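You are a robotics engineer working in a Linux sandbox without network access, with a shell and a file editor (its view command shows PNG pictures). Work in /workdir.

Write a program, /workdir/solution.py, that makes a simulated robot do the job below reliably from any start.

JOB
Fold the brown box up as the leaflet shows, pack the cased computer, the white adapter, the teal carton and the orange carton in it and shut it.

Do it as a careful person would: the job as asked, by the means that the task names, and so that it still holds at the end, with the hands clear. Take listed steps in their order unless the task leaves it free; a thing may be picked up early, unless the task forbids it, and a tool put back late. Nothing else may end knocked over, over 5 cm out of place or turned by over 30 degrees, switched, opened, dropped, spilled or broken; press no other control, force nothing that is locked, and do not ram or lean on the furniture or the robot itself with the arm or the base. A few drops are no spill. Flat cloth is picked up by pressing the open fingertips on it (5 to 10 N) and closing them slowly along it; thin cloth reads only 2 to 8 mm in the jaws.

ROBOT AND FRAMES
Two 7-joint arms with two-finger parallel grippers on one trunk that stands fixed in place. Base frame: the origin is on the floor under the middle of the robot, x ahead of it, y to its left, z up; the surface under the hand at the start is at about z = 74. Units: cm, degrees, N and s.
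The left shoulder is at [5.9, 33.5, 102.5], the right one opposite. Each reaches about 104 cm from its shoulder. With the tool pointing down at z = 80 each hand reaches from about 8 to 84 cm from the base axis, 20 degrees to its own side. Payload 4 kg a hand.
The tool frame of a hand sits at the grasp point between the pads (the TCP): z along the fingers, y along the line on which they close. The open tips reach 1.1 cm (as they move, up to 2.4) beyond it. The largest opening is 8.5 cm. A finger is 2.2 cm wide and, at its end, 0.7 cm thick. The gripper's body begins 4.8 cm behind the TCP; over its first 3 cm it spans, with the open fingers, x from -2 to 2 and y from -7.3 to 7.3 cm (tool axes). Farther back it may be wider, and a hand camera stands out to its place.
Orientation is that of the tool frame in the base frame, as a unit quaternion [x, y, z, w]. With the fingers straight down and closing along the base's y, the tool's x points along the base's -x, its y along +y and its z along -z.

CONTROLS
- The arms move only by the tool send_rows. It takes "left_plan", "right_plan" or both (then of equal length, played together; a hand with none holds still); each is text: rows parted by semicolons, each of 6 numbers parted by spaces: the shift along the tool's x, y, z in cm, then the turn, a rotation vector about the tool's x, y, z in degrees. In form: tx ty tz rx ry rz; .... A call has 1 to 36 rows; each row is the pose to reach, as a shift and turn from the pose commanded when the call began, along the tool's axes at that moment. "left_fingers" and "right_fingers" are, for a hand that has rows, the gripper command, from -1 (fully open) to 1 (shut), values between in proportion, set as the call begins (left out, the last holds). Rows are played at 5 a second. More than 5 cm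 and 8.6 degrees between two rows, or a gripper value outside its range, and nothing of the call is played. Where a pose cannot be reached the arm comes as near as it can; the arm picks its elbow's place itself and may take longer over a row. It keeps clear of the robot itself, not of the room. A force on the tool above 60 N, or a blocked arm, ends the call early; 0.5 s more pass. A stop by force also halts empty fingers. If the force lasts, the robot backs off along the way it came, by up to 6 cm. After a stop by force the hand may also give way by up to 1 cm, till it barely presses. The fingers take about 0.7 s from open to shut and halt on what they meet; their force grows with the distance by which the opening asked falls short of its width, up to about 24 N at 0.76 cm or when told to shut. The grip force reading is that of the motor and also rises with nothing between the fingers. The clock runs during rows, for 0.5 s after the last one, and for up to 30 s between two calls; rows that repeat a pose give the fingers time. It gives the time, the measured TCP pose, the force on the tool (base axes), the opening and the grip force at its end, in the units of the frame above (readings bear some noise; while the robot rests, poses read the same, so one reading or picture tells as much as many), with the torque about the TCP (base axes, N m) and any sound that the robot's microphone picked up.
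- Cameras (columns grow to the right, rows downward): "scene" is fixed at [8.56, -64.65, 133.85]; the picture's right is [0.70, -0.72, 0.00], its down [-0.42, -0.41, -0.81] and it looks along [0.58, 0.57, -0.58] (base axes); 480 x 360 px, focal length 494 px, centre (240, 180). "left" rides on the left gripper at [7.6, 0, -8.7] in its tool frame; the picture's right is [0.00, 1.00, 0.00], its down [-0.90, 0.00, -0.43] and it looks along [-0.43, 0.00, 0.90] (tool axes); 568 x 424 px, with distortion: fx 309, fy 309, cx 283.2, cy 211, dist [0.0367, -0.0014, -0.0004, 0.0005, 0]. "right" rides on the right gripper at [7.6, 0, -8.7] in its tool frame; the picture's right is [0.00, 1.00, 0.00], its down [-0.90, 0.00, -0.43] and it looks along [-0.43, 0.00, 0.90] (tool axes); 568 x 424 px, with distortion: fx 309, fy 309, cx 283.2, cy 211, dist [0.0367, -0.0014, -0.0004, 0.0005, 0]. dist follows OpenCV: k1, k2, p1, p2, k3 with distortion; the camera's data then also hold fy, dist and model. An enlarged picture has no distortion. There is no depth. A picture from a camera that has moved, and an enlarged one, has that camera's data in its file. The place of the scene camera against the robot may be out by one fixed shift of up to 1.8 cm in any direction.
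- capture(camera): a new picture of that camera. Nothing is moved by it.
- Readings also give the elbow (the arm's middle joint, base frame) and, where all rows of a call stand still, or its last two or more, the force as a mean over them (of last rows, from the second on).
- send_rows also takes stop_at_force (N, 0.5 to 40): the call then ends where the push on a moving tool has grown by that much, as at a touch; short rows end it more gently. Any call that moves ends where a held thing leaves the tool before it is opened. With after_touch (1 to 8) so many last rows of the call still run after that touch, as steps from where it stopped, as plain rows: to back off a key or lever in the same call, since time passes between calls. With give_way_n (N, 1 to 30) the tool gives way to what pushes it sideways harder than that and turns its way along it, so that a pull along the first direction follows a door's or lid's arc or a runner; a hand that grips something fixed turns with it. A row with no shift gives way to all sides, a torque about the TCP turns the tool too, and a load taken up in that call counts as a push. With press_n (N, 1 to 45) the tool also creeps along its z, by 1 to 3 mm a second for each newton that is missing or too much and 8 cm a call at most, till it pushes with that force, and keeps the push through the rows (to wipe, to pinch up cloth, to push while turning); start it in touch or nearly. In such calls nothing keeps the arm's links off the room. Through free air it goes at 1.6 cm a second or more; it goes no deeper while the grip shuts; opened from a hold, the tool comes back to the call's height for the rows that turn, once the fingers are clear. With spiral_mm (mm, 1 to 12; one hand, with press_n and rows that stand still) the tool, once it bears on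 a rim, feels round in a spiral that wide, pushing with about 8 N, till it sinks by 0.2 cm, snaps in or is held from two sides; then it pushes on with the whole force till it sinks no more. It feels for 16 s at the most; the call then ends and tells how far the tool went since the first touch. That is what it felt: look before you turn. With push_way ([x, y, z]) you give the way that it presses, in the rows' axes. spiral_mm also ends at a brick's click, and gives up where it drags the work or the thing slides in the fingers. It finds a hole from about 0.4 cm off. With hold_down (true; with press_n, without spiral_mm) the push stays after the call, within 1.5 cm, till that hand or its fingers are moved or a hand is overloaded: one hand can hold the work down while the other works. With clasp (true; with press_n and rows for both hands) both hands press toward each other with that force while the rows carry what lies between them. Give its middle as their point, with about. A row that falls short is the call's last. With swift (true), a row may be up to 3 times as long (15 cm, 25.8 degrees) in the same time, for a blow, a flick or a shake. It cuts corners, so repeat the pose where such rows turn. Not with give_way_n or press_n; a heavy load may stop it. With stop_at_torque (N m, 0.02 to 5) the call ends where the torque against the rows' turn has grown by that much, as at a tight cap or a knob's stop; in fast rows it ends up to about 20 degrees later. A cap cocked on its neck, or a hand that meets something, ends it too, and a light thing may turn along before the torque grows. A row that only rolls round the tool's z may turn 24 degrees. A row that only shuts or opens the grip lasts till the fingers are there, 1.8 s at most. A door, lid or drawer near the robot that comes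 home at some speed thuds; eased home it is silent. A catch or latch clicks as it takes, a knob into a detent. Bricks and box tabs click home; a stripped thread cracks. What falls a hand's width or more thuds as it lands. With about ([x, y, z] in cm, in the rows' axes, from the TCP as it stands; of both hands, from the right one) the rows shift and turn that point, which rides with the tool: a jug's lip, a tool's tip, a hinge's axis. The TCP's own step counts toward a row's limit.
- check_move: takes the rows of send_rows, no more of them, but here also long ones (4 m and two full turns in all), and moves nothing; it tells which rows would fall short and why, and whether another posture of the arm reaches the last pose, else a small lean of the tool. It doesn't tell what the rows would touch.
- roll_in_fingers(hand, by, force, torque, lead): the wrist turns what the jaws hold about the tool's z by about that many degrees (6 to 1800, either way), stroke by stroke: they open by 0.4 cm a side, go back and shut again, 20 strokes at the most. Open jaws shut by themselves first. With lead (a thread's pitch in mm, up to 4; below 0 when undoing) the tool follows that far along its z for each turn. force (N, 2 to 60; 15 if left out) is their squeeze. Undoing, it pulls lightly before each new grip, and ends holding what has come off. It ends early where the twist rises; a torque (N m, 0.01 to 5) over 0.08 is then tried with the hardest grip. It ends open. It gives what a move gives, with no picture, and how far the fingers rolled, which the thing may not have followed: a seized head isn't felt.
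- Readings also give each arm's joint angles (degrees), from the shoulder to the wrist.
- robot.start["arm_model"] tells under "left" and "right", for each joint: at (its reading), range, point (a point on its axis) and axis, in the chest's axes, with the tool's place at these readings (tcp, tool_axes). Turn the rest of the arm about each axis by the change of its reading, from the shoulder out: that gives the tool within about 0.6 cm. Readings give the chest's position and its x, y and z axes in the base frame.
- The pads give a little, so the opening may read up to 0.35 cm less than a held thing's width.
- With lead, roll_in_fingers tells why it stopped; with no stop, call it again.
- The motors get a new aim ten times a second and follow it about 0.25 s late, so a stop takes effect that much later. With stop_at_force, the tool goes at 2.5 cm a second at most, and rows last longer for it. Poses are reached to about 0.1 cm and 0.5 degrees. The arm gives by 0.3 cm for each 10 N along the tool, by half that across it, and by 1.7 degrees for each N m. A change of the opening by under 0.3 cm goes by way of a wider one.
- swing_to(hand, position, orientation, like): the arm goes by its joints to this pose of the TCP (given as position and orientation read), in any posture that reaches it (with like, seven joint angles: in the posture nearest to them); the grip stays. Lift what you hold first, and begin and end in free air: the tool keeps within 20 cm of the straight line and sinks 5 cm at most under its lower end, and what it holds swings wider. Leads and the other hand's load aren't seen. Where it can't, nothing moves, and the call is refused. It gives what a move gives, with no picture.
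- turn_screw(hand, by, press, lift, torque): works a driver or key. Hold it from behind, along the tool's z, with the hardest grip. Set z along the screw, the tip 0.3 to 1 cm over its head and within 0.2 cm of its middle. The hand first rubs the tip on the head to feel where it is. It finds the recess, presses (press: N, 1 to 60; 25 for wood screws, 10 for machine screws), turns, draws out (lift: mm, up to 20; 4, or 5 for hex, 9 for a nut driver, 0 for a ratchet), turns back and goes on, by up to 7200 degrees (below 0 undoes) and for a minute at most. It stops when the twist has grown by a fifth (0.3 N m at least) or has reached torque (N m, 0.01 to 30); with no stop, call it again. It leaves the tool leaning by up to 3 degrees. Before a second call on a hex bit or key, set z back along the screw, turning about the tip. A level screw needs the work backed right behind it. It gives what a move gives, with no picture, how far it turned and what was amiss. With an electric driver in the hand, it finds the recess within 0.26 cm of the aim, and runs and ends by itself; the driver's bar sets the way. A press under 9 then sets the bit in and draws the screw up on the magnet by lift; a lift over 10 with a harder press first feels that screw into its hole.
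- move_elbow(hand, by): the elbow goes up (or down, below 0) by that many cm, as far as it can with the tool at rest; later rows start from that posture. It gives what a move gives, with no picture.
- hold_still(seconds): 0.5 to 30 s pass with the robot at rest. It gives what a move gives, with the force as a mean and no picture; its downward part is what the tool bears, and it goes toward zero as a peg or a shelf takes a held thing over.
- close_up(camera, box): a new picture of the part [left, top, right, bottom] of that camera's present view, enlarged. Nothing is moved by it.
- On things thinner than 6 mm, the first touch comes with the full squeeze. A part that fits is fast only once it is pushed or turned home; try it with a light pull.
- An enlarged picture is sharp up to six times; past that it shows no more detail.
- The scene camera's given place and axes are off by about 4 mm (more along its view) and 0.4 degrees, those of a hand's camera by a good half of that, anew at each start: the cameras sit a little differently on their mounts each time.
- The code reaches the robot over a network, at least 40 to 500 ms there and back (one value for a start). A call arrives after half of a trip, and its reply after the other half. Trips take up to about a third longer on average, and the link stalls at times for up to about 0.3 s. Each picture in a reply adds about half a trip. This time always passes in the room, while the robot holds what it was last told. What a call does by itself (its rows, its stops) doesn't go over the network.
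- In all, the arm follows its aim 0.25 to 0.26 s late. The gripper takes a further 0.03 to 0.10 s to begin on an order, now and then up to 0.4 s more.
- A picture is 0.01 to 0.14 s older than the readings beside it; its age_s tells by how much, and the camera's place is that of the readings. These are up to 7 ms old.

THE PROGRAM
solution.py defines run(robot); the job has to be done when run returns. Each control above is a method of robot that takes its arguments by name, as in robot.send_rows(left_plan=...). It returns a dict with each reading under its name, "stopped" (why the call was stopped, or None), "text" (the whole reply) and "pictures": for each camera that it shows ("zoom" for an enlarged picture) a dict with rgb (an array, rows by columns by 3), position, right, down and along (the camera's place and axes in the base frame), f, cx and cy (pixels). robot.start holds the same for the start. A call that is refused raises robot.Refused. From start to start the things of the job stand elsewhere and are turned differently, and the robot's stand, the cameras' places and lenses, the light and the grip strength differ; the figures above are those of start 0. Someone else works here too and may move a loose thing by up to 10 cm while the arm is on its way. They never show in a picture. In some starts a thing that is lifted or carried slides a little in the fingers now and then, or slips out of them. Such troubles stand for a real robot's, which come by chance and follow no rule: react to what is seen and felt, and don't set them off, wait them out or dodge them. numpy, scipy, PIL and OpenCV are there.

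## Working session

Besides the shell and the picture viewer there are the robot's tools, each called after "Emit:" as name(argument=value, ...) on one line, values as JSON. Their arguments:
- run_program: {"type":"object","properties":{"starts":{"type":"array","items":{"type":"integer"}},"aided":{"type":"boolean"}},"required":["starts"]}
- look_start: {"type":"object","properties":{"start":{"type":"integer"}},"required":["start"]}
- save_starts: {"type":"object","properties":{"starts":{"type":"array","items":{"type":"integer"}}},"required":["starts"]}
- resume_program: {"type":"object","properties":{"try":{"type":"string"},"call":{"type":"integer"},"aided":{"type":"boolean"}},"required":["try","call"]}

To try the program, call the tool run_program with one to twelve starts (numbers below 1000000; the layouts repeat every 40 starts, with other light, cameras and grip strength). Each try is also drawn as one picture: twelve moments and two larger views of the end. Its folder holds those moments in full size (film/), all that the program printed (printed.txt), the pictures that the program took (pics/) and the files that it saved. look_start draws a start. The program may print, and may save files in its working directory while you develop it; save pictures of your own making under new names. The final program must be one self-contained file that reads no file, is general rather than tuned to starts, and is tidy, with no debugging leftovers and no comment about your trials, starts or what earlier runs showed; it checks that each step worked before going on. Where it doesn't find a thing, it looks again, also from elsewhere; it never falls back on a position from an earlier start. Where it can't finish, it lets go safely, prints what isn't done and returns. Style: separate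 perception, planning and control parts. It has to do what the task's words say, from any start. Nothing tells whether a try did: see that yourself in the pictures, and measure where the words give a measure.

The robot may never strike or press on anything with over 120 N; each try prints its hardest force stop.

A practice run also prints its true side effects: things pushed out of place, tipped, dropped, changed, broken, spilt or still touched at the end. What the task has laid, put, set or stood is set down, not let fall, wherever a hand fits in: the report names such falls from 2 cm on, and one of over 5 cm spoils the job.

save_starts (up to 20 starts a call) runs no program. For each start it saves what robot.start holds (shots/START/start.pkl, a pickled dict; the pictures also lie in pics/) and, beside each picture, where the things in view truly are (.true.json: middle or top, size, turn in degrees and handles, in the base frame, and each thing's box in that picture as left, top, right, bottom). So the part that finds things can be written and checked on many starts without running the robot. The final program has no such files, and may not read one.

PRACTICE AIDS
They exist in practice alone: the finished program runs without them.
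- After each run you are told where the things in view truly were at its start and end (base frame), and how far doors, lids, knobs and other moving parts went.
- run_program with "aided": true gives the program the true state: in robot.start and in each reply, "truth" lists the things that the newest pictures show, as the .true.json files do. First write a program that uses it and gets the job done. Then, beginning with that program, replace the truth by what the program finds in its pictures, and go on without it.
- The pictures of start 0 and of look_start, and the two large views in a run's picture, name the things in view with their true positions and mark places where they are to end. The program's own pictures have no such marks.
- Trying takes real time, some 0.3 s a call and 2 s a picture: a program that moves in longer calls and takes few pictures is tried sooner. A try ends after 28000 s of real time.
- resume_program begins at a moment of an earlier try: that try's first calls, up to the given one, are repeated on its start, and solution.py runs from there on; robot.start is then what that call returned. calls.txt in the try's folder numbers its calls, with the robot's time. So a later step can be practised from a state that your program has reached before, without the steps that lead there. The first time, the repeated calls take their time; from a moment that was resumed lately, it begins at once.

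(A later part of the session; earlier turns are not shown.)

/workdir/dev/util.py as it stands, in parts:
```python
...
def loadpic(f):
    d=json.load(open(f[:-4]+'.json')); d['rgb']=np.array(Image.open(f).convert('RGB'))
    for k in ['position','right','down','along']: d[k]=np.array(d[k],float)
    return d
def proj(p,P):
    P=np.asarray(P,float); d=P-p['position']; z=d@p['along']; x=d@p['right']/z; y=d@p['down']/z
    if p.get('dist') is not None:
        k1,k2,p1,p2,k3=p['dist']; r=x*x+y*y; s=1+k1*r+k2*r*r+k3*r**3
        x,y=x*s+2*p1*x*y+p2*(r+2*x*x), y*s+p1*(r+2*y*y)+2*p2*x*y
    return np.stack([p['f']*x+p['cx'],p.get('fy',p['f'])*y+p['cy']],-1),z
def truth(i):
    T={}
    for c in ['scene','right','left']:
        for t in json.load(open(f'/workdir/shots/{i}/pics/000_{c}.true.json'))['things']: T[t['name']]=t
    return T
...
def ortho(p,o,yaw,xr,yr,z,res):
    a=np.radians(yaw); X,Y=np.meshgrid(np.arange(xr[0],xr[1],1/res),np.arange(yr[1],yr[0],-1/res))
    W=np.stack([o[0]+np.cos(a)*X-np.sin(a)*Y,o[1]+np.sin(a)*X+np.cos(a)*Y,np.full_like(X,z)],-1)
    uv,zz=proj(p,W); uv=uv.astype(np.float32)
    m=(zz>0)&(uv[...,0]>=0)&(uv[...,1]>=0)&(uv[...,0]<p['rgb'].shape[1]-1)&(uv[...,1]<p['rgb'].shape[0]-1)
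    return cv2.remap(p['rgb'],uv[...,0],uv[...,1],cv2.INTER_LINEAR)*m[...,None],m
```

```bash
cd /workdir; cat dev/st.py
```

```text
LIKE={'left':[-8,21,-27,90,10,71,-21],'right':[-6,34,-43,82,23,73,-39]}
WORLD=Box((0,0),180)
def home(g):
    for h,y in (('left',20),('right',-22)):
        g.swing(h,WORLD.pose((-45,-y,30),ori(180,20,0)),LIKE[h])
def press(g,h,at,R,n,z0=0.27):
    """Hold the card down at a point with the shut fingertips."""
    B=g.box; c=np.array([*at,z0+1.1*abs(R[2,0])+0.65*abs(R[2,1])])
    g.move(h,[B.pose(c+UP*z,R) for z in (5,3,1.6,1.2,1.2,1.2)],1); g.show('pre',h); g.sync(h)
    g.move(h,[B.pose(c+UP*z,R) for z in (0.6,0.2,-0.1,-0.3,-0.5,-0.5,-0.5)])
    for want in (0.65*n,n,n,n):
        f=g.push(h)
        if f[2]>0.9*n and np.hypot(*f[:2])<4: break
        c=c+np.clip((f-UP*want)/(16,16,22),-0.9,0.9); g.move(h,[B.pose(c-UP*0.5,R)]*3)
    g.holding[h]=g.cmd[h]; g.tbox(); g.show('hold',h)
def lift(g,h,z=8):
    g.holding.pop(h,None); p,R=g.meas(h); g.move(h,[interp(g.cmd[h],(p,R),0.5),(p,R),(p+UP*0.7,R),(p+UP*(z-g.tip(h)[2]),R)]+[(p+UP*(z-g.tip(h)[2]),R)]); g.sync(h)
def pad(R,U,w):
    """The middle of the lower edge of the pad that lies toward U, in the tool frame."""
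    return np.array([0,np.sign(R[:,1]@np.array(U,float))*w/2,tip_of(w)])
def drag(g,goal):
    for _ in range(6):
        B=g.tbox(); d=goal.o-B.o; dy=(goal.yaw-B.yaw+180)%360-180; print('drag',d,dy)
        if np.linalg.norm(d)<1 and abs(dy)<2.5: return
        k=min(1.4,12/np.linalg.norm(d),30/max(abs(dy),1e-3)); F=[Box(B.o+k*d*t,B.yaw+k*dy*t*t) for t in np.linspace(0,1,2+int(k*max(np.linalg.norm(d),abs(dy)/2.5)/0.8))]
        A={'left':(0,-8),'right':(0,14)}; O={'left':WORLD.R@ori(180,20,-60),'right':WORLD.R@ori(180,8,40)}
        def at(F,dz,h): R=O[h]; return (F.p((*A[h],0.27+dz+1.1*abs(R[2,0])+0.65*abs(R[2,1])))-R[:,2]*TIP,R)
        g.go(**{h:[at(B,z,h) for z in (6,1,0.2,-0.2)]+[at(f,-0.2,h) for f in F]+[at(F[-1],z,h) for z in (-0.2,0.7,6)] for h in HANDS},lf=1,rf=1)
class Flap:
    """A flat flap as the pad sees it: u outward from its crease, z up, v along the crease."""
    def __init__(s,g,h,H,U,L,R,w=8.5):
        s.g,s.h,s.H,s.U,s.L,s.R,s.w=g,h,np.array(H,float),np.array(U,float),L,R,w; s.off=pad(R,U,w)
    def at(s,u,z,v=0): return s.g.box.pose(s.H+s.U*u+UP*(z+1.1*abs(s.R[2,0]))+np.cross(UP,s.U)*v,s.R,s.off)
    def go(s,pts,tag=None):
        s.g.move(s.h,[s.at(*p) for p in pts],fcmd(s.w))
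        if tag: s.g.show(tag,s.h,s.off)
        return s.g.push(s.h)
    def nudge(s,force,curve,sink=0.1,let_go=True):
        """Catch the edge on the pad and bend the flap up far enough for it to stay clear of the table."""
        L=s.L; u=L-force/15
        f=s.go([(L+0.9,3),(L+0.9,0.8),(L+0.9,0.2),(L+0.8,-sink),(L+0.1,-sink),((L+u)/2,-sink)]+[(u,-sink)]*3,'push')
        for _ in range(3):
            n=f@s.U-0.5*max(f[2],0)
            if n>0.85*force: break
            u-=min((force-n)/12,0.8); f=s.go([(u,-sink)]*3,'push')
        edge=(s.g.tip(s.h,s.off)-s.H)@s.U; squeeze=edge-u; s.H+=s.U*(edge+0.1-L)
        f=s.go([(a-0.1-squeeze,z) for a,z in curve],'nudge'); a,z=curve[-1]
        if let_go: s.go([(a,z),(L+0.9,z)],'rel')
        return f@s.U>2
def arc(r,a): return (r*cosd(a)+0.135*sind(a),0.135+r*sind(a)-0.135*cosd(a))
def fold(g,F,force,top,r,dwell,v):
    L=F.L; F.go([(L+0.9,7)])
    for _ in range(3):
        if F.nudge(force,[(L*cosd(a),L*sind(a)) for a in range(3,34,3)]): break
    else: raise Fail('nudge')
    F.go([(L+0.9,0.3),(L+0.5,0.1)]+[(L*cosd(a)-0.45,max(0.1,L*sind(a)-1.0)) for a in (10,20,28,36,44,52,60)],'under')
    f=F.go([(*arc(r,a),v*min(1,(a-60)/40)) for a in list(range(70,top,10))+[top,top]],'over')
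    if np.linalg.norm(f)<1.5: raise Fail('over')
    F.go([(*arc(r,top),v)]*int(dwell*5),'dwell')
    F.go([(*arc(r+0.2,a),v) for a in (125,100)]+[(1,L+0.5,v),(1.5,8,v)],'rel'); g.tbox()
def side(g,s):
    R=ori(90,5,90-90*s)
    g.move('right',g.box.pose((11.5*s,6,8),R))
    fold(g,Flap(g,'right',(9.65*s,0.5,0),(s,0,0),4.12,R),12,146,3,13,3*s)
def ear(g,s,f,th=80,top=148,dwell=3):
    B=g.box; h='right'; R=B.reach(h,[(12*s,10*f,2)],ori(90))
    U=np.array([s*cosd(th),0,sind(th)]); N=np.array([-s*sind(th),0,cosd(th)]); Y=np.array([0,f,0.]); H=np.array([9.65*s,7.1*f,0.135])
    def at(e,v=3.2,u=2.6,z=2.0):
        d=cosd(e)*Y+sind(e)*N; n=sind(e)*Y-cosd(e)*N
        c=H+u*U+v*d+n*(0.135+0.75*abs(n[0])+1.1*abs(n[1])); return B.pose((c[0],c[1],z),R)
    g.move(h,[at(-20,z=6.5),at(-20)]+[at(e) for e in (0,15,30,45,60,75,90,90)],1); g.show('ear90',h)
    g.move(h,[at(e) for e in np.linspace(105,top,5)]+[at(top)]*int(dwell*5)); g.show('ear top',h)
    g.move(h,[at(top-25),at(top-50,z=4),at(top-50,z=6.5)]); g.show('ear rel',h); g.tbox()
def front(g):
    h='left'; F=Flap(g,h,(0,-7.4,0),(0,-1,0),8.8,ori(180,5,-90)); F.go([(9.7,7)]); g.sync(h)
    F.nudge(9,[(8.78,0.3),(8.75,0.7),(8.65,1.3),(8.45,2),(8.15,2.6),(7.75,3.2),(7.2,3.8),(6.5,4.3)],0)
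    F.R=ori(180,27,-90); F.go([(9.7,3),(9.7,2),(9.7,2)]); g.sync(h)
    g.move(h,[F.at(*p) for p in ((9.4,0.3),(8.3,0.3),(7.9,1.2),(7.3,2),(6.4,2.4),(5.4,1.5),(4.6,0.5),(4.2,0.5))],step=0.6); g.show('under',h,F.off)
    g.move(h,[F.at(*arc(r,a)) for r,a in ((3.9,20),(3.7,35),(3.5,50),(3.4,65),(3.3,80),(3.3,92))],step=0.5); g.show('wall',h,F.off)
    F.go([arc(3.3,92)]*15,'dwell')
    F.go([(2,3.6),(5,4),(9,6),(9,10)],'rel'); g.tbox()
def roll(g):
    h='left'; B=g.box; R=B.reach(h,[(0,-4,2)],ori(180),0); z0=1.1*abs(R[2,0])
    def at(y,z): return B.pose((2,y,z+z0),R)
    g.move(h,[at(-16,11)]*3+[at(-16,5)]*3,1); g.sync(h)
    g.move(h,[at(-11.5,5.3),at(-9.5,6.8),at(-8,7.5)],step=1)
    for y,z in ((-6.4,7.5),(-5.3,7),(-4.6,6),(-4.2,4.9),(-4.1,3.9),(-4.2,3),(-4.5,2.3)):
        g.move(h,at(y,z),step=0.6); g.show('roll',h)
    g.move(h,[at(y,z)]*20); g.show('dwell',h)
    g.move(h,[at(-3.7,3.5),at(-4.1,5),at(-5.7,7),at(-9,9),at(-13,11)]); g.show('rel',h); g.tbox()
def lock(g):
    h='left'; B=g.box
    def at(y,z,t,w):
        R=B.reach(h,[(0,-7,2)],ori(180,t,-90),0); return B.pose((1,y,z+1.1*abs(R[2,0])),R,pad(R,(0,-1,0),w))
    g.move(h,[at(-15,9,45,4.5)]+[at(-15,2.6,45,4.5)]*3,fcmd(4.5)); g.sync(h)
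    g.move(h,at(-7.55,2.5,45,4.5),step=1); g.show('up',h)
    for w,z,t in ((4.5,2.3,29),(4.1,2,18),(3.6,1.5,9),(3.2,0.6,0),(2.4,0.55,0),(1.7,0.55,0),(1,0.55,0),(0,0.55,0)):
        g.move(h,[at(-7.55,z,t,max(w,1))]*2,fcmd(w)); g.show(f'shut {w} {g.opening(h):.2f} {g.last["left_grasp_force"]}',h)
    g.move(h,[g.cmd[h]]*3,fcmd(3)); g.show('open',h); g.move(h,[g.cmd[h]]*3,fcmd(5.5)); lift(g,h,9); g.show('rel',h)
def upright(g,s):
    h='right'; B=g.box; R=B.reach(h,[(12.5*s,3,2.8)],ori(90))
    g.move(h,[B.pose((x*s,3,z),R) for x,z in ((12.5,6.5),(12.5,2.8),(11,2.8))+((10.1,2.8),)*5+((11,2.8),(12,3),(12,6.5))]); g.show('upright',h)
def clamp(g):
    h='right'; B=g.box; R=ori(90,25,90)
    def at(x,z): return B.pose((x,-0.5,z),R)
    g.move(h,[at(10.1,7)]*3,fcmd(3.5)); g.sync(h); g.move(h,[at(10.1,1.3),at(9.65,1.3)])
    g.move(h,[at(9.65,1.3)]*3,1); g.holding[h]=g.cmd[h]; g.show(f'clamp {g.opening(h)}',h)
def unclamp(g):
    g.holding.pop('right'); g.move('right',[g.cmd['right']]*2,fcmd(3)); lift(g,'right')
def seat(g):
    h='left'; B=g.tbox(); R=B.reach(h,[(0,-7,4.4)],ori(180),0); z0=1.1*abs(R[2,0])
    def at(z): return B.pose((0,-6.95,z+z0),R)
    g.move(h,[at(9)]*3+[at(5.5)]*2,1); g.sync(h)
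    for z in (4.2,3.8): g.move(h,[at(z)]*3); g.show('seat',h)
    g.move(h,[at(5),at(9)])
def corner(R,U):
    """The corner of the shut fingertips that lies toward U."""
    return np.array([0,np.sign(R[:,1]@np.array(U,float))*0.65,TIP])
ITEMS={'cased computer':((-3.6,-1.8),180,5.4),'white adapter':((4.7,-2.3),180,4.0),'teal carton':((4.1,3.6),180,3.8),'orange carton':((-4,3.5),-90,4.6)}
def wrist(pose): return pose[0]-pose[1][:,2]*(33.4-TIP)
def grasps(h,it,widths):
    c=np.array([*it['centre'][:2],74+1.5]); out=[]; d=c-SHOULDER[h]; rad=np.degrees(np.arctan2(d[1],d[0]))
    for w in widths:
        cam=it['yaw']+(0 if abs(w-it['size'][1])<0.1 else 90); cam=rad+(cam-rad+90)%180-90
        for a in range(-40,41,4):
            for b in range(-10,11,5):
                R=ori(cam)@rot((0,1,0),a)@rot((1,0,0),b); p=(c+UP*0.1-R[:,2]*(tip_of(w)-1.0*(not a==0)*0-0.0)+UP*(tip_of(w)*0),R)
                p=(c-R[:,2]*(tip_of(w)-0.6),R)
                if np.linalg.norm(wrist(p)-SHOULDER[h])<70: out.append((abs(a)+4*abs(b)+w,p,w))
    return sorted(out,key=lambda x:x[0])
def pick(g,h,G):
    _,(p,R),w=G
    g.move(h,[(p+UP*11,R)]*2,fcmd(min(8.5,w+2.6))); g.sync(h); g.move(h,[(p+UP*3,R),(p,R),(p,R)])
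    g.move(h,[(p,R)]*3,1); print('grip',g.opening(h),w); g.move(h,[(p+UP*7,R)]*4); g.show('lifted',h)
def put(g,h,pose,w):
    p,R=pose; g.move(h,[(p+UP*7,R)]*2); g.sync(h); g.move(h,(p+UP*1,R)); g.move(h,(p-UP*0.4,R),stop_at_force=4); g.show('put',h)
    g.move(h,[g.cmd[h]]*2,fcmd(w+0.7)); g.move(h,(p+UP*10,R))
def pack(g):
    park={'left':WORLD.pose((-45,-25,22),ori(180,20,0)),'right':WORLD.pose((-45,32,28),ori(180,10,0))}
    for n,(xy,cam,w) in ITEMS.items():
        B=g.tbox(); it=g.T[n]; G=[x for x in grasps('right',it,[w]) if x[0]<w+1]
        if not G:
            g.go(right=park['right'])
            for _ in range(2): it=g.T[n]; G=grasps('left',it,[v for v in it['size'][:2] if v<7.5])[0]; g.move('left',(G[1][0]+UP*14,G[1][1]))
            pick(g,'left',G); p,R=G[1]; c=np.array(it['centre'])
            k=0 if abs(w-it['size'][1])<0.1 else 90
            Q=rot(UP,(B.yaw-it['yaw']-k+90)%180-90); s=B.p((2,-14,c[2]-74))
            put(g,'left',(s+Q@(p-c),Q@R),G[2]); g.go(left=park['left'],right=B.pose((6,-14,14),ori(180))); it=g.T[n]; print(it)
            G=grasps('right',it,[w])
        else:
            g.go(left=park['left'])
            for _ in range(2): G=grasps('right',g.T[n],[w]); g.move('right',(G[0][1][0]+UP*14,G[0][1][1]))
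        pick(g,'right',G[0]); R=B.R@ori(cam)
        put(g,'right',(B.p((*xy,1.5+0.27))-R[:,2]*(tip_of(w)-0.6),R),w); print(n,np.round(B.loc(g.T[n]['centre']),1),g.T[n]['yaw'])
    g.go(right=park['right'])
def shift(g,goal):
    h='left'; B=g.tbox()
    R=B.reach(h,[(0,-7,2)],ori(180),0)
    def at(F,z): return F.pose((0,-7,z+1.1*abs(R[2,0])),R)
    g.move(h,[at(B,9)]*2,fcmd(3)); g.sync(h); g.move(h,[at(B,2.2)]*2); g.move(h,[at(B,2.2)]*3,fcmd(0.3)); g.show(f'pinch {g.opening(h)}',h)
    dy=(goal.yaw-B.yaw+180)%360-180
    g.move(h,[at(Box(B.o+(goal.o-B.o)*t,B.yaw+dy*t),2.2) for t in np.linspace(0,1,12)]+[at(goal,2.2)]*2)
    g.move(h,[g.cmd[h]]*2,fcmd(3)); g.move(h,at(goal,10)); g.tbox(); g.show('shifted',h)
def hold(g,at,n,z0=0.27):
    RL=g.box.reach('left',[(*at,z0)],ori(-90,32,-90)); g.move('left',g.box.pose((*at,10),RL),1); press(g,'left',at,RL,n,z0)
def back(g):
    h='right'; B=g.tbox(); L=21.18; S=17.91
    F=Flap(g,h,(0,7.4,0),(0,1,0),L,ori(180,5,90))
    g.move(h,[B.pose((8,22,12),F.R),F.at(L+0.9,7),F.at(L+0.9,7)],-1); g.sync(h)
    hold(g,(-3.6,-0.5),18,2.97)
    F.nudge(5.5,[(L*cosd(a),L*sind(a)) for a in np.arange(2,29,2)],0,False)
    B=g.box
    def under(r,a,t,w=8.5):
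        R=ori(180,t,90); return B.pose((0,7.4+r*cosd(a),r*sind(a)),R,pad(R,(0,1,0),w))
    g.move(h,[under(*p) for p in ((20.7,30,12),(20.4,32,20),(20.1,34,28),(19.7,35,36),(19.3,36,42))]); g.show('slide',h,F.off)
    def at(r,a,t):
        return B.pose((0,7.4+r*cosd(a),0.135+r*sind(a)),ori(180,t,90))
    r=18.3
    g.move(h,[at(r,46,40)]*2,fcmd(5)); g.move(h,[at(r,46,40)]*3,1); g.show(f'pinch {g.opening(h)}',h)
    for _ in range(5):
        r+=0.15; g.move(h,[at(r,46,44)]*3); g.show(f'taut {r:.2f}',h)
        if -g.push(h)@(0,cosd(46),sind(46))>2: break
    g.move(h,[at(r,a,90-a) for a in range(50,90,4)]+[at(r,88,2)]*6); g.show('up',h)
    def down(a): return B.pose((0,7.4+(S+0.1)*cosd(a),0.135+(S+0.1)*sind(a)+r-S-0.1),ori(180))
    for A in (range(84,59,-4),range(56,29,-4),range(28,0,-3)): g.move(h,[down(a) for a in A]); g.show('down',h)
    lift(g,'left',10); g.show('free','left'); hold(g,(0,15),27)
    g.move(h,[g.cmd[h]]*2,fcmd(5)); lift(g,h,8); g.show('rel',h)
def wing(g,s,top=174,dwell=6):
    R=ori(90,5,90-90*s)
    g.move('right',g.box.pose((11.5*s,22,8),R),-1)
    fold(g,Flap(g,'right',(9.2*s,19.5,0),(s,0,0),3.25,R),13,top,2.4,dwell,2.8*s); g.show('wing','right')
def raise_lid(g):
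    h='right'; B=g.tbox(); R0=ori(-90,42,90)
    def at(a,out=0):
        Q=rot((1,0,0),a); H=np.array([0,7.4,0.135]); return B.pose(H+Q@(np.array([9.2,18.5,1.2])-R0[:,2]*out-H),Q@R0)
    g.move(h,[B.pose((7,26,12),ori(180,20,90)),at(0,7),at(0,7)],fcmd(3.5)); g.sync(h); g.move(h,[at(0)]*2); g.move(h,[at(0)]*3,1); g.show(f'pinch {g.opening(h)}',h)
    lift(g,'left',10); hold(g,(-3.6,-0.5),18,2.97)
    g.move(h,[at(a) for a in np.linspace(0,88,22)]+[at(88)]*25); g.show('raised',h)
    g.move(h,[at(a) for a in range(82,44,-6)]); g.move(h,[at(46)]*2,fcmd(3.5)); g.move(h,[at(46,7)]); g.show('rel',h)
    g.move(h,[B.pose((17,17,20),ori(-120,10,90)),B.pose((15,27,16),ori(180,35,90)),B.pose((8,25,8),ori(180,45,90))],1)
    lift(g,'left',10)
def close(g):
    h='right'; B=g.tbox(); H=np.array([0,7.4,4.11])
    RL=B.reach('left',[(0,-7,2)],ori(180,25,-90),0); o=corner(RL,(0,1,0))
    def L(y,z): return B.pose((0,y,z),RL,o)
    def flap(phi,th,dy=0,s=2.2,off=0):
        d=th-phi; return L(7.4-13.8*cosd(phi)-s*cosd(d)-(0.135+off)*sind(d)+dy,4.11+13.8*sind(phi)-s*sind(d)+(0.135+off)*cosd(d))
    RS=B.reach('left',[(0,-7,2)],ori(180,45,-90),0)
    g.move('left',[B.pose((0,-9,9),RS,o)]+[B.pose((0,-9,3.3),RS,o)]*2); g.sync('left')
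    g.move('left',[B.pose((0,-7.8,3.3),RS,o)]*2); g.show('stop','left',o)
    def at(b,r=8):
        R=ori(180,np.interp(b,(0,65),(45,35)),90); d=np.array([0,-sind(b),cosd(b)]); n=np.array([0,cosd(b),sind(b)])
        return B.pose(H+d*r+n*0.15,R,corner(R,(0,-1,0)))
    g.move(h,[at(-65,12)]*2); g.sync(h)
    g.move(h,[at(-45,9),at(-30),at(0),at(30),at(45),at(55),at(62),at(66),at(66)],step=1.5); g.show('lid',h)
    g.move('left',[B.pose((0,-11,4),RS,o),L(-11,10),flap(24,52,off=1.5),flap(24,52,off=1.5)]); g.sync('left')
    g.move('left',[flap(24,52),flap(22,60),flap(22,60)],step=0.5); g.show('touch','left',o)
    R=ori(180,40,90); q=corner(R,(0,-1,0))
    g.move(h,[B.pose(p,R,q) for p in ((0,2,9),(0,8,7),(0,9,3.2),(0,8.2,3),(0,7.55,3),(0,7.55,3))],step=1.5); g.show('backstop',h,q)
    for p in ((21,75,0.3),(20,90,0.55),(18,103,0.8),(15,106,0.9),(12,104,0.9)):
        g.move('left',flap(*p),step=0.4); g.show(f'tuck {p}','left',o); print('    ',np.round(g.tip(h,q),1),np.round(g.push(h),1))
    g.move('left',[L(-6.5,5.1),L(-7.5,5.3),L(-8,7)],step=0.6); g.show('off','left',o)
    g.move('left',[L(-7,9),L(-4.5,8)]); g.move('left',[L(-4.5,z) for z in (6.5,6,5.5,5.1,4.8)],step=0.5); g.show('down','left',o)
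    for z in (4.5,4.2):
        g.move('left',[L(-4.5,z)]*3); g.show('press','left',o)
    g.move('left',[g.cmd['left']]*25); g.move('left',L(-4.5,7),step=0.5); g.show('rel','left',o)
    g.move(h,[B.pose((0,9,3),R,q),B.pose((0,12,8),R,q)],step=1); g.show('rel',h,q)
    g.go(left=B.pose((0,-16,14),RL),right=B.pose((14,8,22),ori(180,10,0))); g.show('end',h)
    g.call('hold_still',seconds=20); g.call('capture',camera='right'); g.show('later',h)
```

```bash
cd /workdir; cat dev/x.py dev/run.py dev/util.py dev/mx.sh; ls runs | tail -20; ls runs/044_start0 runs/044_start0/pics
```

```text
CAM=np.array([7.6,0,-8.7])
def view(F,at,R): 
    R=F.R@R; return (F.p(at)-R@CAM,R)
def job(g):
    B=g.tbox(); T=dict(g.T)
    for h,y in (('left',18),('right',-20)): g.swing(h,view(WORLD,(-42,-y,52),ori(180,35,0)),LIKE[h])
    g.go(left=[g.cmd['left']]*3,right=[g.cmd['right']]*3,lf=1,rf=1); print(g.last['pictures'].keys(),g.last['left_joint angles'],g.last['right_joint angles'])
    home={h:g.cmd[h] for h in HANDS}
    for h in HANDS: g.call('capture',camera=h)
    T.update(g.T); B=g.tbox(); F=Box(B.p((0,7,0)),180)
    def shot(h,p): g.move(h,[p]*3); g.call('capture',camera=h)
    g.move('left',view(WORLD,(-42,-35,45),ori(180,35,0)))
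    shot('right',view(F,(4,0,32),ori(180,28,0)))
    shot('right',view(F,(4,14,30),B.reach('right',[(4,13,18)],ori(90,8,-90))))
    g.move('right',view(WORLD,(-42,45,45),ori(180,35,0)))
    shot('left',view(F,(4,-4,32),ori(180,30,-20)))
    shot('left',view(F,(4,-20,30),ori(-90,12,0)))
    for n in ITEMS:
        it=g.T.get(n)
        if not it: print('no',n); continue
        G=grasps('left',it,[v for v in it['size'][:2] if v<7])
        if not G: print('unreachable',n); continue
        p,R=G[0][1]; g.move('left',(p+UP*14,R),-1); shot('left',(p+UP*4.5,R)); print(n,G[0][0],g.T[n]['centre'],g.T[n]['yaw']); g.move('left',(p+UP*14,R))
def run(robot):
    g=Rig(robot)
    try: job(g)
    except Fail as e: print('FAIL',e)
    print(g.last['left_joint angles'],g.last['right_joint angles'],g.last['clock'])
import pickle, json, numpy as np, cv2
from PIL import Image
def loadpic(f):
    d=json.load(open(f[:-4]+'.json')); d['rgb']=np.array(Image.open(f).convert('RGB'))
    for k in ['position','right','down','along']: d[k]=np.array(d[k],float)
    return d
def proj(p,P):
    P=np.asarray(P,float); d=P-p['position']; z=d@p['along']; x=d@p['right']/z; y=d@p['down']/z
    if p.get('dist') is not None:
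        k1,k2,p1,p2,k3=p['dist']; r=x*x+y*y; s=1+k1*r+k2*r*r+k3*r**3
        x,y=x*s+2*p1*x*y+p2*(r+2*x*x), y*s+p1*(r+2*y*y)+2*p2*x*y
    return np.stack([p['f']*x+p['cx'],p.get('fy',p['f'])*y+p['cy']],-1),z
def truth(i):
    T={}
    for c in ['scene','right','left']:
        for t in json.load(open(f'/workdir/shots/{i}/pics/000_{c}.true.json'))['things']: T[t['name']]=t
    return T
def start(i): return pickle.load(open(f'/workdir/shots/{i}/start.pkl','rb'))
def ortho(p,o,yaw,xr,yr,z,res):
    a=np.radians(yaw); X,Y=np.meshgrid(np.arange(xr[0],xr[1],1/res),np.arange(yr[1],yr[0],-1/res))
    W=np.stack([o[0]+np.cos(a)*X-np.sin(a)*Y,o[1]+np.sin(a)*X+np.cos(a)*Y,np.full_like(X,z)],-1)
    uv,zz=proj(p,W); uv=uv.astype(np.float32)
    m=(zz>0)&(uv[...,0]>=0)&(uv[...,1]>=0)&(uv[...,0]<p['rgb'].shape[1]-1)&(uv[...,1]<p['rgb'].shape[0]-1)
    return cv2.remap(p['rgb'],uv[...,0],uv[...,1],cv2.INTER_LINEAR)*m[...,None],m
cd /workdir; cat dev/lib.py dev/st.py dev/x.py dev/run.py > solution.py; python3 -m py_compile solution.py
036_start27
037_start27
038_start27
039_start27
040_start27
041_start27
042_start27
043_start27
044_start0
044_start1
044_start13
044_start18
044_start23
044_start3
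044_start30
044_start33
044_start36
044_start38
044_start7
044_start9
runs/044_start0:
calls.txt
film
film.png
pics
printed.txt
solution.py

runs/044_start0/pics:
000_left.json
000_left.png
000_right.json
000_right.png
000_scene.json
000_scene.png
006_left.json
006_left.png
007_right.json
007_right.png
011_right.json
011_right.png
013_right.json
013_right.png
017_left.json
017_left.png
020_left.json
020_left.png
024_left.json
024_left.png
029_left.json
029_left.png
034_left.json
034_left.png
039_left.json
039_left.png
```

```bash
cd /workdir; cat dev/mont.py; cat runs/044_start0/pics/006_left.json; python3 - <<'E'
from PIL import Image
import glob
fs=sorted(glob.glob('runs/044_start0/pics/*.png'))
fs=[f for f in fs if '000_' not in f][:10]
W=Image.new('RGB',(568*3,424*3))
for i,f in enumerate(fs[:9]): W.paste(Image.open(f),(568*(i%3),424*(i//3)))
W.save('/tmp/m.png')
E
```

```text
import sys, numpy as np, cv2
from PIL import Image
def mont(files,out,cols=2,scale=1.0):
    ims=[np.array(Image.open(f).convert('RGB')) for f in files]
    h=max(i.shape[0] for i in ims); w=max(i.shape[1] for i in ims)
    rows=(len(ims)+cols-1)//cols
    M=np.zeros((rows*h,cols*w,3),np.uint8)
    for k,i in enumerate(ims):
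        i=i.copy(); cv2.putText(i,files[k].split('/')[-1][:-4],(3,14),0,0.5,(255,0,0),1)
        M[k//cols*h:k//cols*h+i.shape[0],k%cols*w:k%cols*w+i.shape[1]]=i
    if scale!=1: M=cv2.resize(M,None,fx=scale,fy=scale,interpolation=cv2.INTER_AREA if scale<1 else cv2.INTER_CUBIC)
    Image.fromarray(M).save(out)
if __name__=='__main__':
    mont(sys.argv[4:],sys.argv[1],int(sys.argv[2]),float(sys.argv[3]))
{"position": [41.94, 17.92, 126.01], "right": [-0.0031, -1.0, 0.0], "down": [-0.9858, 0.0031, -0.1676], "along": [0.1676, -0.0005, -0.9858], "f": 309.0, "cx": 283.2, "cy": 211.0, "fy": 309.0, "dist": [0.0367, -0.0014, -0.0004, 0.0005, 0], "model": "radial", "age_s": 0.052}
```

View /tmp/m.png

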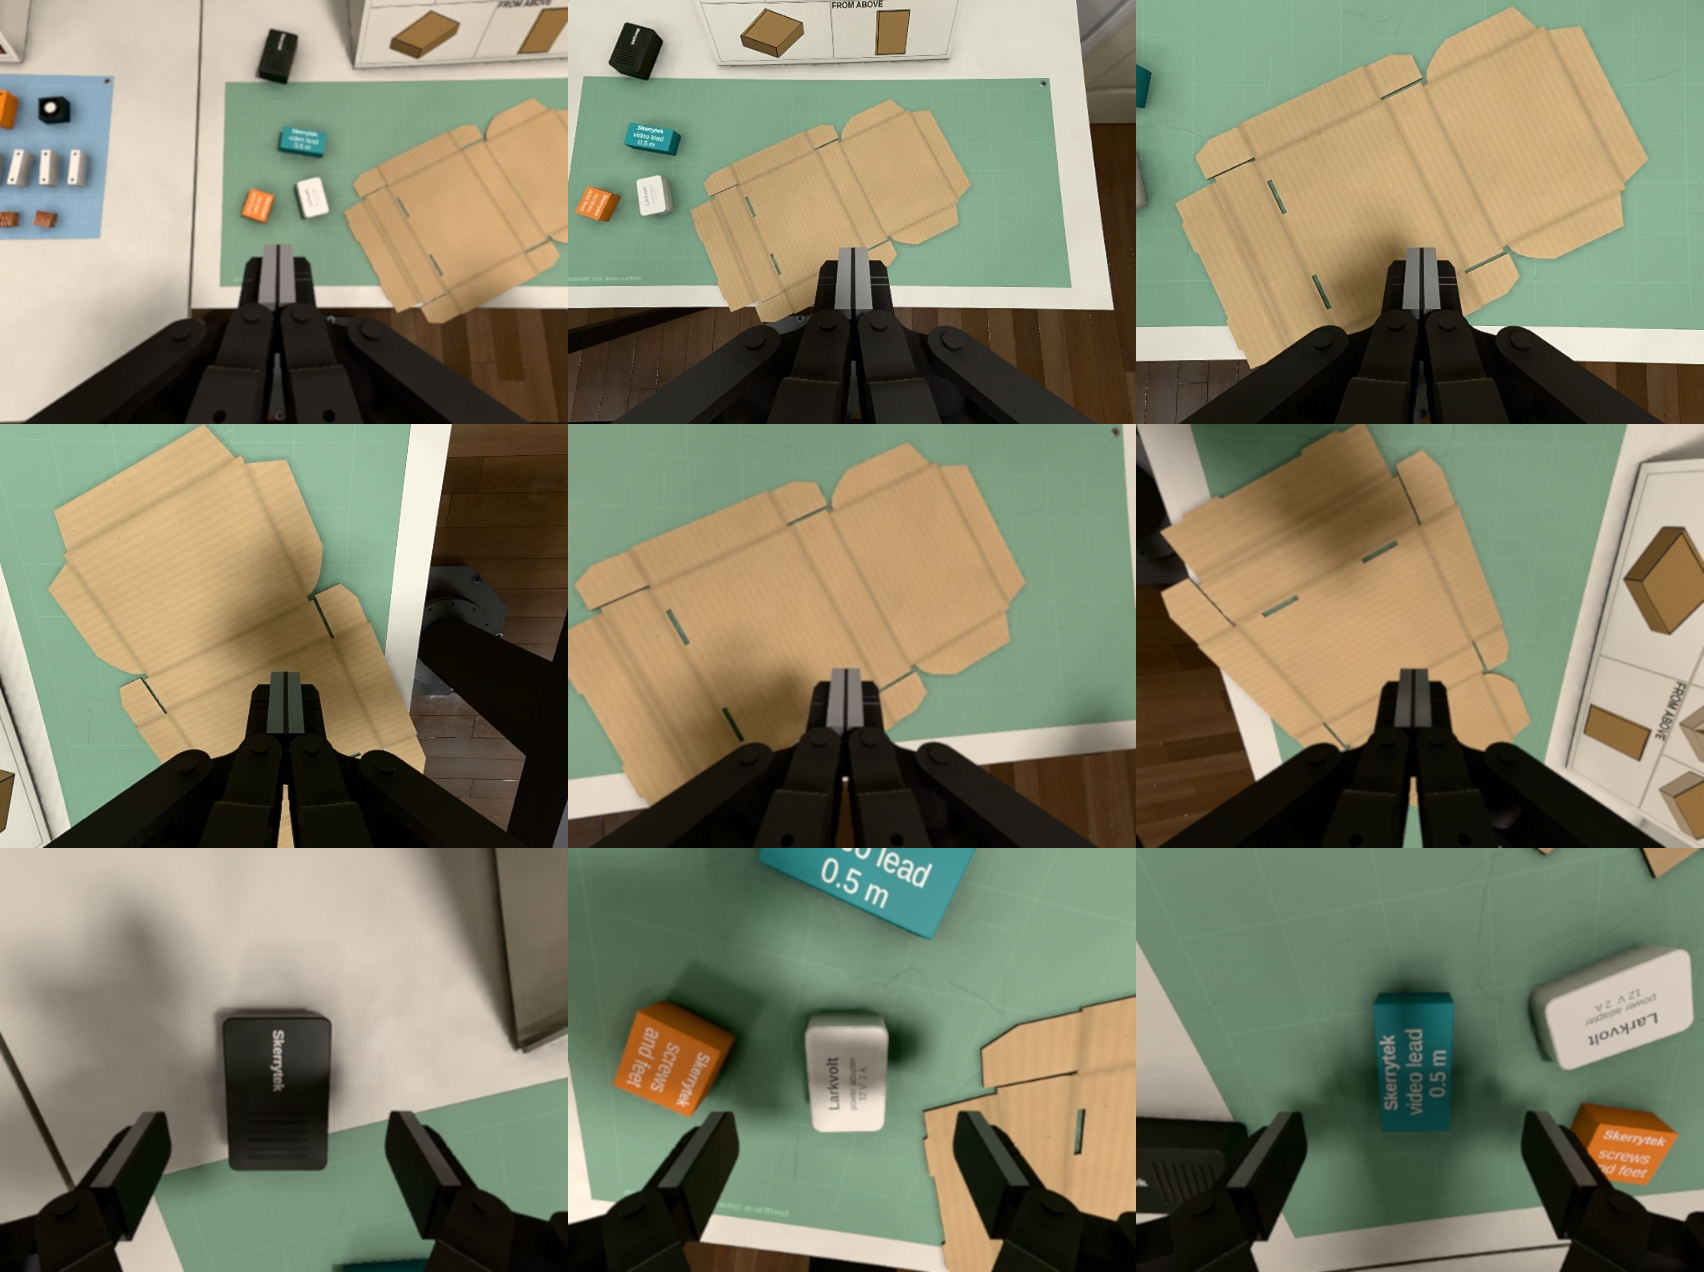

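```bash
cd /workdir; python3 dev/mont.py /tmp/m.png 4 0.8 $(for s in 0 1 3 7 9 13 18 23 30 33 36 38; do ls runs/044_start$s/pics/006_left.png; done); python3 dev/mont.py /tmp/m2.png 4 0.8 $(for s in 0 1 3 7 9 13 18 23 30 33 36 38; do ls runs/044_start$s/pics/007_right.png; done)
```

```text
(no output)
```

View /tmp/m.png

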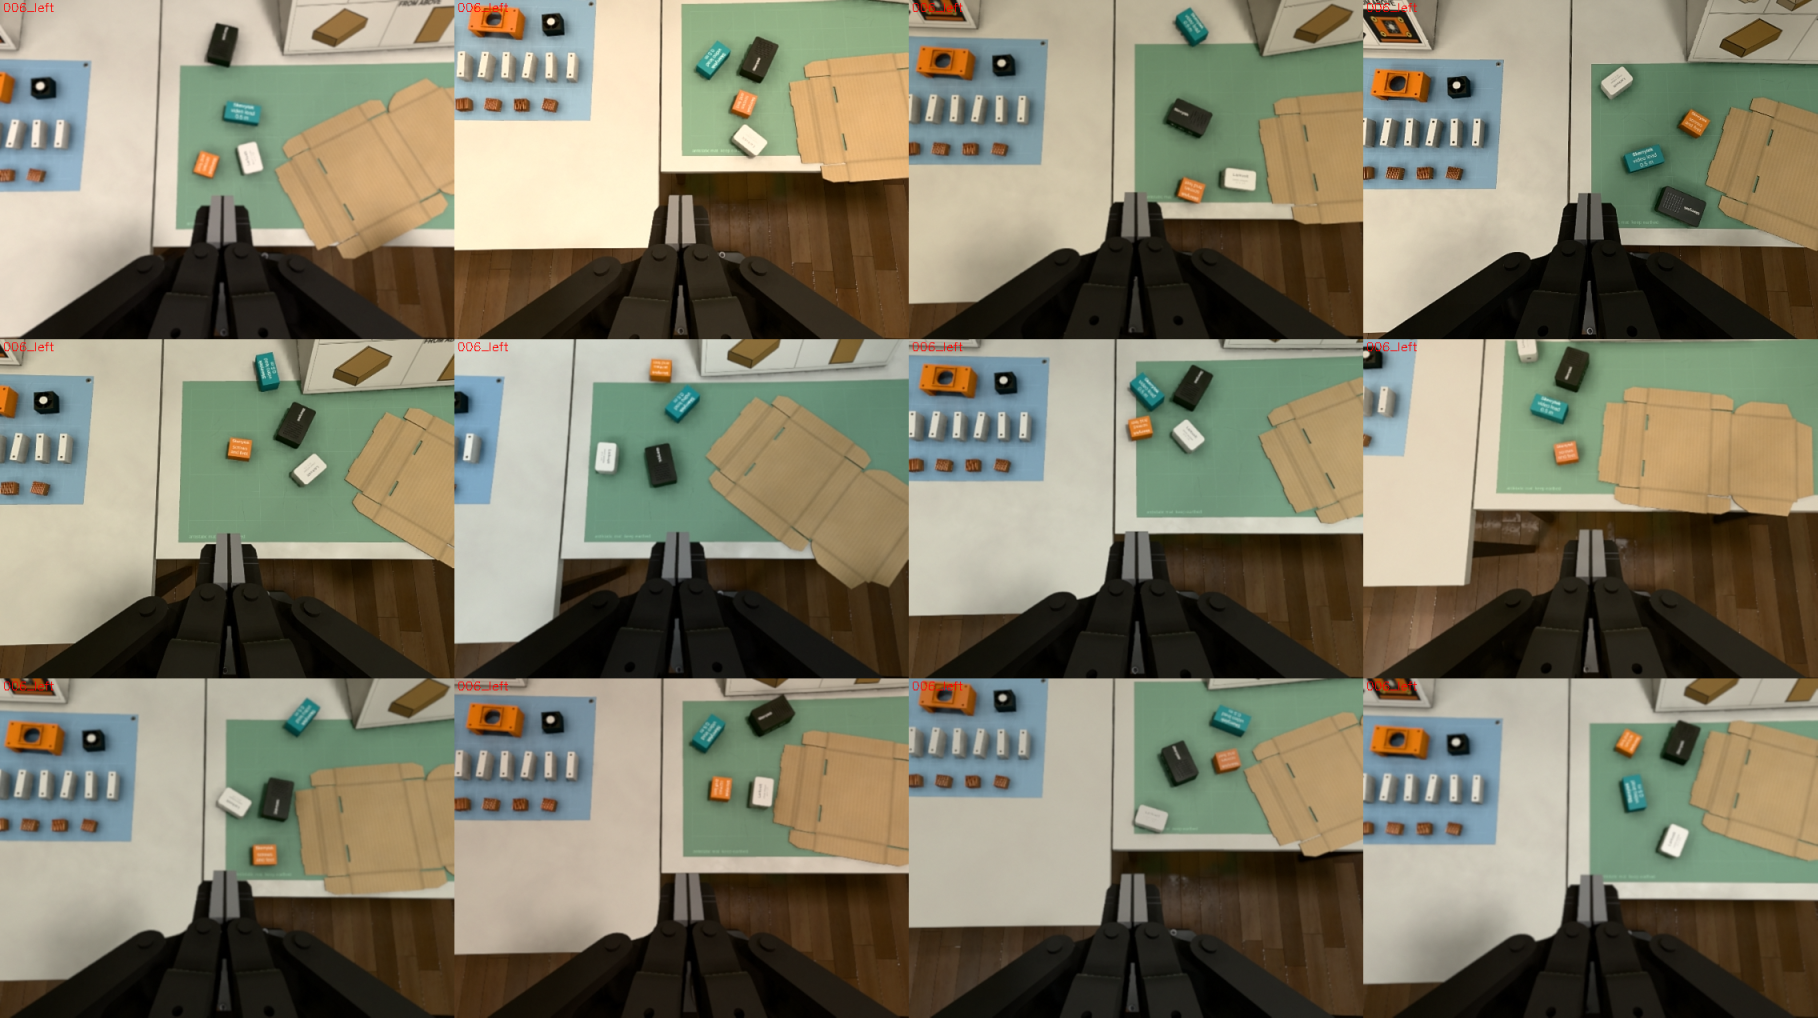

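View /tmp/m2.png

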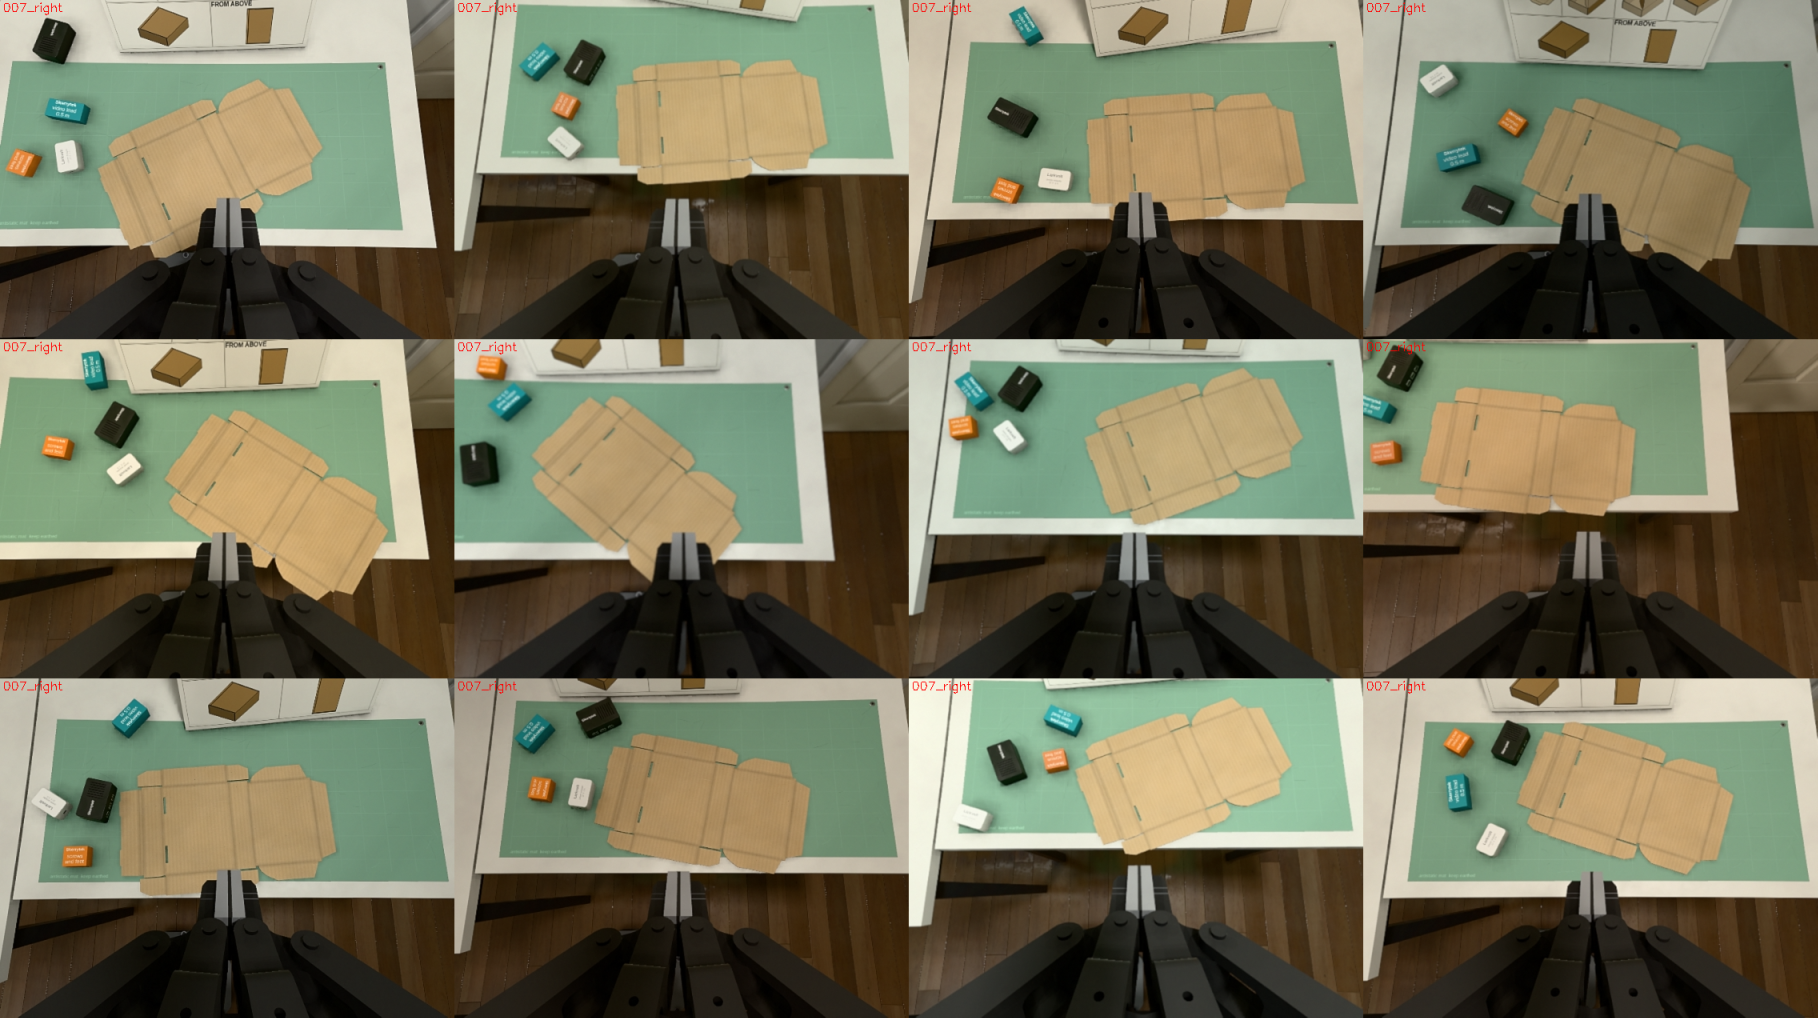

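```bash
cd /workdir; cat > /tmp/a.py <<'E'
import sys,glob; sys.path.insert(0,'dev')
from util import *
np.set_printoptions(precision=2,suppress=True,linewidth=200)
T=truth(0); print(T['brown box'],T['white adapter'],list(T))
S=[0,1,3,7,9,13,18,23,30,33,36,38]
st={}
for s in S:
    T=truth(s)
    for f in sorted(glob.glob(f'runs/044_start{s}/pics/0*.png')):
        if '000_' in f: continue
        p=loadpic(f); im=p['rgb'].astype(float); r,g,b=im.transpose(2,0,1)
        m=(g>1.12*r)&(g>1.03*b)&(g<1.9*r)&(g>50); mat=np.median(im[m],0); st.setdefault('mat',[]).append([*mat,m.mean()*100])
        for n in ['brown box','cased computer','white adapter','teal carton','orange carton']:
            if n not in T or (s,n) in((23,'teal carton'),(33,'orange carton')): continue
            t=T[n]; z=74.27 if n=='brown box' else 74+t['size'][2]
            o,mm=ortho(p,t['centre'],t['yaw'],(-1.5,1.5),(-1.5,1.5),z,8)
            uv,_=proj(p,[*t['centre'][:2],z])
            if mm.all() and uv[1]<240:
                c=np.median(o.reshape(-1,3),0)/mat; st.setdefault(n,[]).append([c.mean(),(c[0]-c[1])/c.sum(),(c[2]-c[1])/c.sum()])
for k,v in st.items(): print(k,len(v)); print(np.percentile(v,[0,5,50,95,100],axis=0).T)
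E
python3 /tmp/a.py; python3 - <<'E'
import sys; sys.path.insert(0,'/workdir/dev')
from util import *
for i in range(40):
    T=truth(i); print(i,T.get('white adapter',{}).get('centre'),end='; ')
E
python3 dev/mont.py /tmp/m.png 3 1 runs/044_start23/pics/0{06,29}_left.png runs/044_start23/pics/0{24,34,39}_left.png runs/044_start33/pics/024_left.png
```

```text
{'name': 'brown box', 'centre': [49.6, -11.1, 74.1], 'size': [19.3, 14.8, 0.3], 'yaw': -154.0, 'tilt': 0, 'foot_top_z': [74.0, 74.3], 'box': [-11, 94, 77, 236]} {'name': 'white adapter', 'centre': [52.9, 12.7, 75.2], 'size': [6.2, 4.0, 2.5], 'yaw': 13.0, 'tilt': 0, 'foot_top_z': [74.0, 76.5], 'box': [150, 148, 205, 209]} ['brown box', 'cased computer', 'brown box inside', 'white adapter', 'teal carton', 'orange carton', 'brown box back wall', 'brown box right back ear', 'brown box lid', 'brown box left back ear', 'brown box right side', 'brown box left side', 'brown box front wall', 'brown box right lid wing', 'brown box left lid wing', 'brown box wall top']
mat 102
[[ 78.    91.   117.   141.   147.  ]
 [108.   121.05 149.   173.75 193.  ]
 [ 87.    94.25 119.   137.9  160.  ]
 [ 10.56  13.72  23.69  59.99  71.77]]
brown box 58
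[[ 1.07  1.08  1.2   1.29  1.36]
 [ 0.15  0.15  0.16  0.18  0.19]
 [-0.05 -0.05 -0.04 -0.04 -0.04]]
cased computer 28
[[ 0.08  0.09  0.26  0.46  0.54]
 [ 0.03  0.06  0.09  0.12  0.14]
 [-0.26 -0.23 -0.06  0.02  0.03]]
white adapter 31
[[0.97 1.04 1.68 1.91 1.96]
 [0.07 0.08 0.09 0.11 0.12]
 [0.03 0.03 0.04 0.05 0.05]]
teal carton 29
[[ 0.53  0.71  1.    1.08  1.09]
 [-0.18 -0.17 -0.1  -0.08 -0.08]
 [ 0.05  0.07  0.07  0.08  0.08]]
orange carton 31
[[ 0.65  0.89  1.14  1.3   1.31]
 [ 0.21  0.23  0.28  0.33  0.34]
 [-0.15 -0.13 -0.09 -0.04 -0.04]]
0 [52.9, 12.7, 75.2]; 1 [56.4, 3.9, 75.2]; 2 [57.9, -3.9, 75.2]; 3 [48.1, -3.4, 75.2]; 4 [43.3, 26.4, 75.2]; 5 [55.5, 22.4, 75.2]; 6 [58.4, 6.7, 75.2]; 7 [69.6, 12.5, 75.2]; 8 [52.5, 16.9, 75.2]; 9 [58.4, 0.9, 75.2]; 10 [47.7, 2.0, 75.2]; 11 [58.7, 18.8, 75.2]; 12 [59.1, 12.7, 75.2]; 13 [61.2, 33.6, 75.2]; 14 [69.2, 13.1, 75.2]; 15 [51.7, 17.9, 75.2]; 16 [45.6, 30.0, 75.2]; 17 [45.8, 4.7, 75.2]; 18 [65.8, 6.8, 75.2]; 19 [56.8, 21.8, 75.2]; 20 [50.7, 23.5, 75.2]; 21 [54.8, 16.5, 75.2]; 22 [75.3, 13.9, 75.2]; 23 [87.6, 32.4, 75.2]; 24 [53.8, 18.4, 75.2]; 25 [52.8, 24.3, 75.2]; 26 [52.6, 3.7, 75.2]; 27 [73.0, 17.8, 75.2]; 28 [42.4, 6.9, 75.2]; 29 [55.2, 16.1, 75.2]; 30 [59.6, 16.1, 75.2]; 31 [48.8, 12.4, 75.2]; 32 [48.7, 12.5, 75.2]; 33 [62.0, 1.2, 75.2]; 34 [59.3, 19.5, 75.2]; 35 [62.4, 16.5, 75.2]; 36 [56.5, 14.4, 75.2]; 37 [51.3, 16.6, 75.2]; 38 [52.0, 0.6, 75.2]; 39 [67.5, 25.6, 75.2]; 
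```

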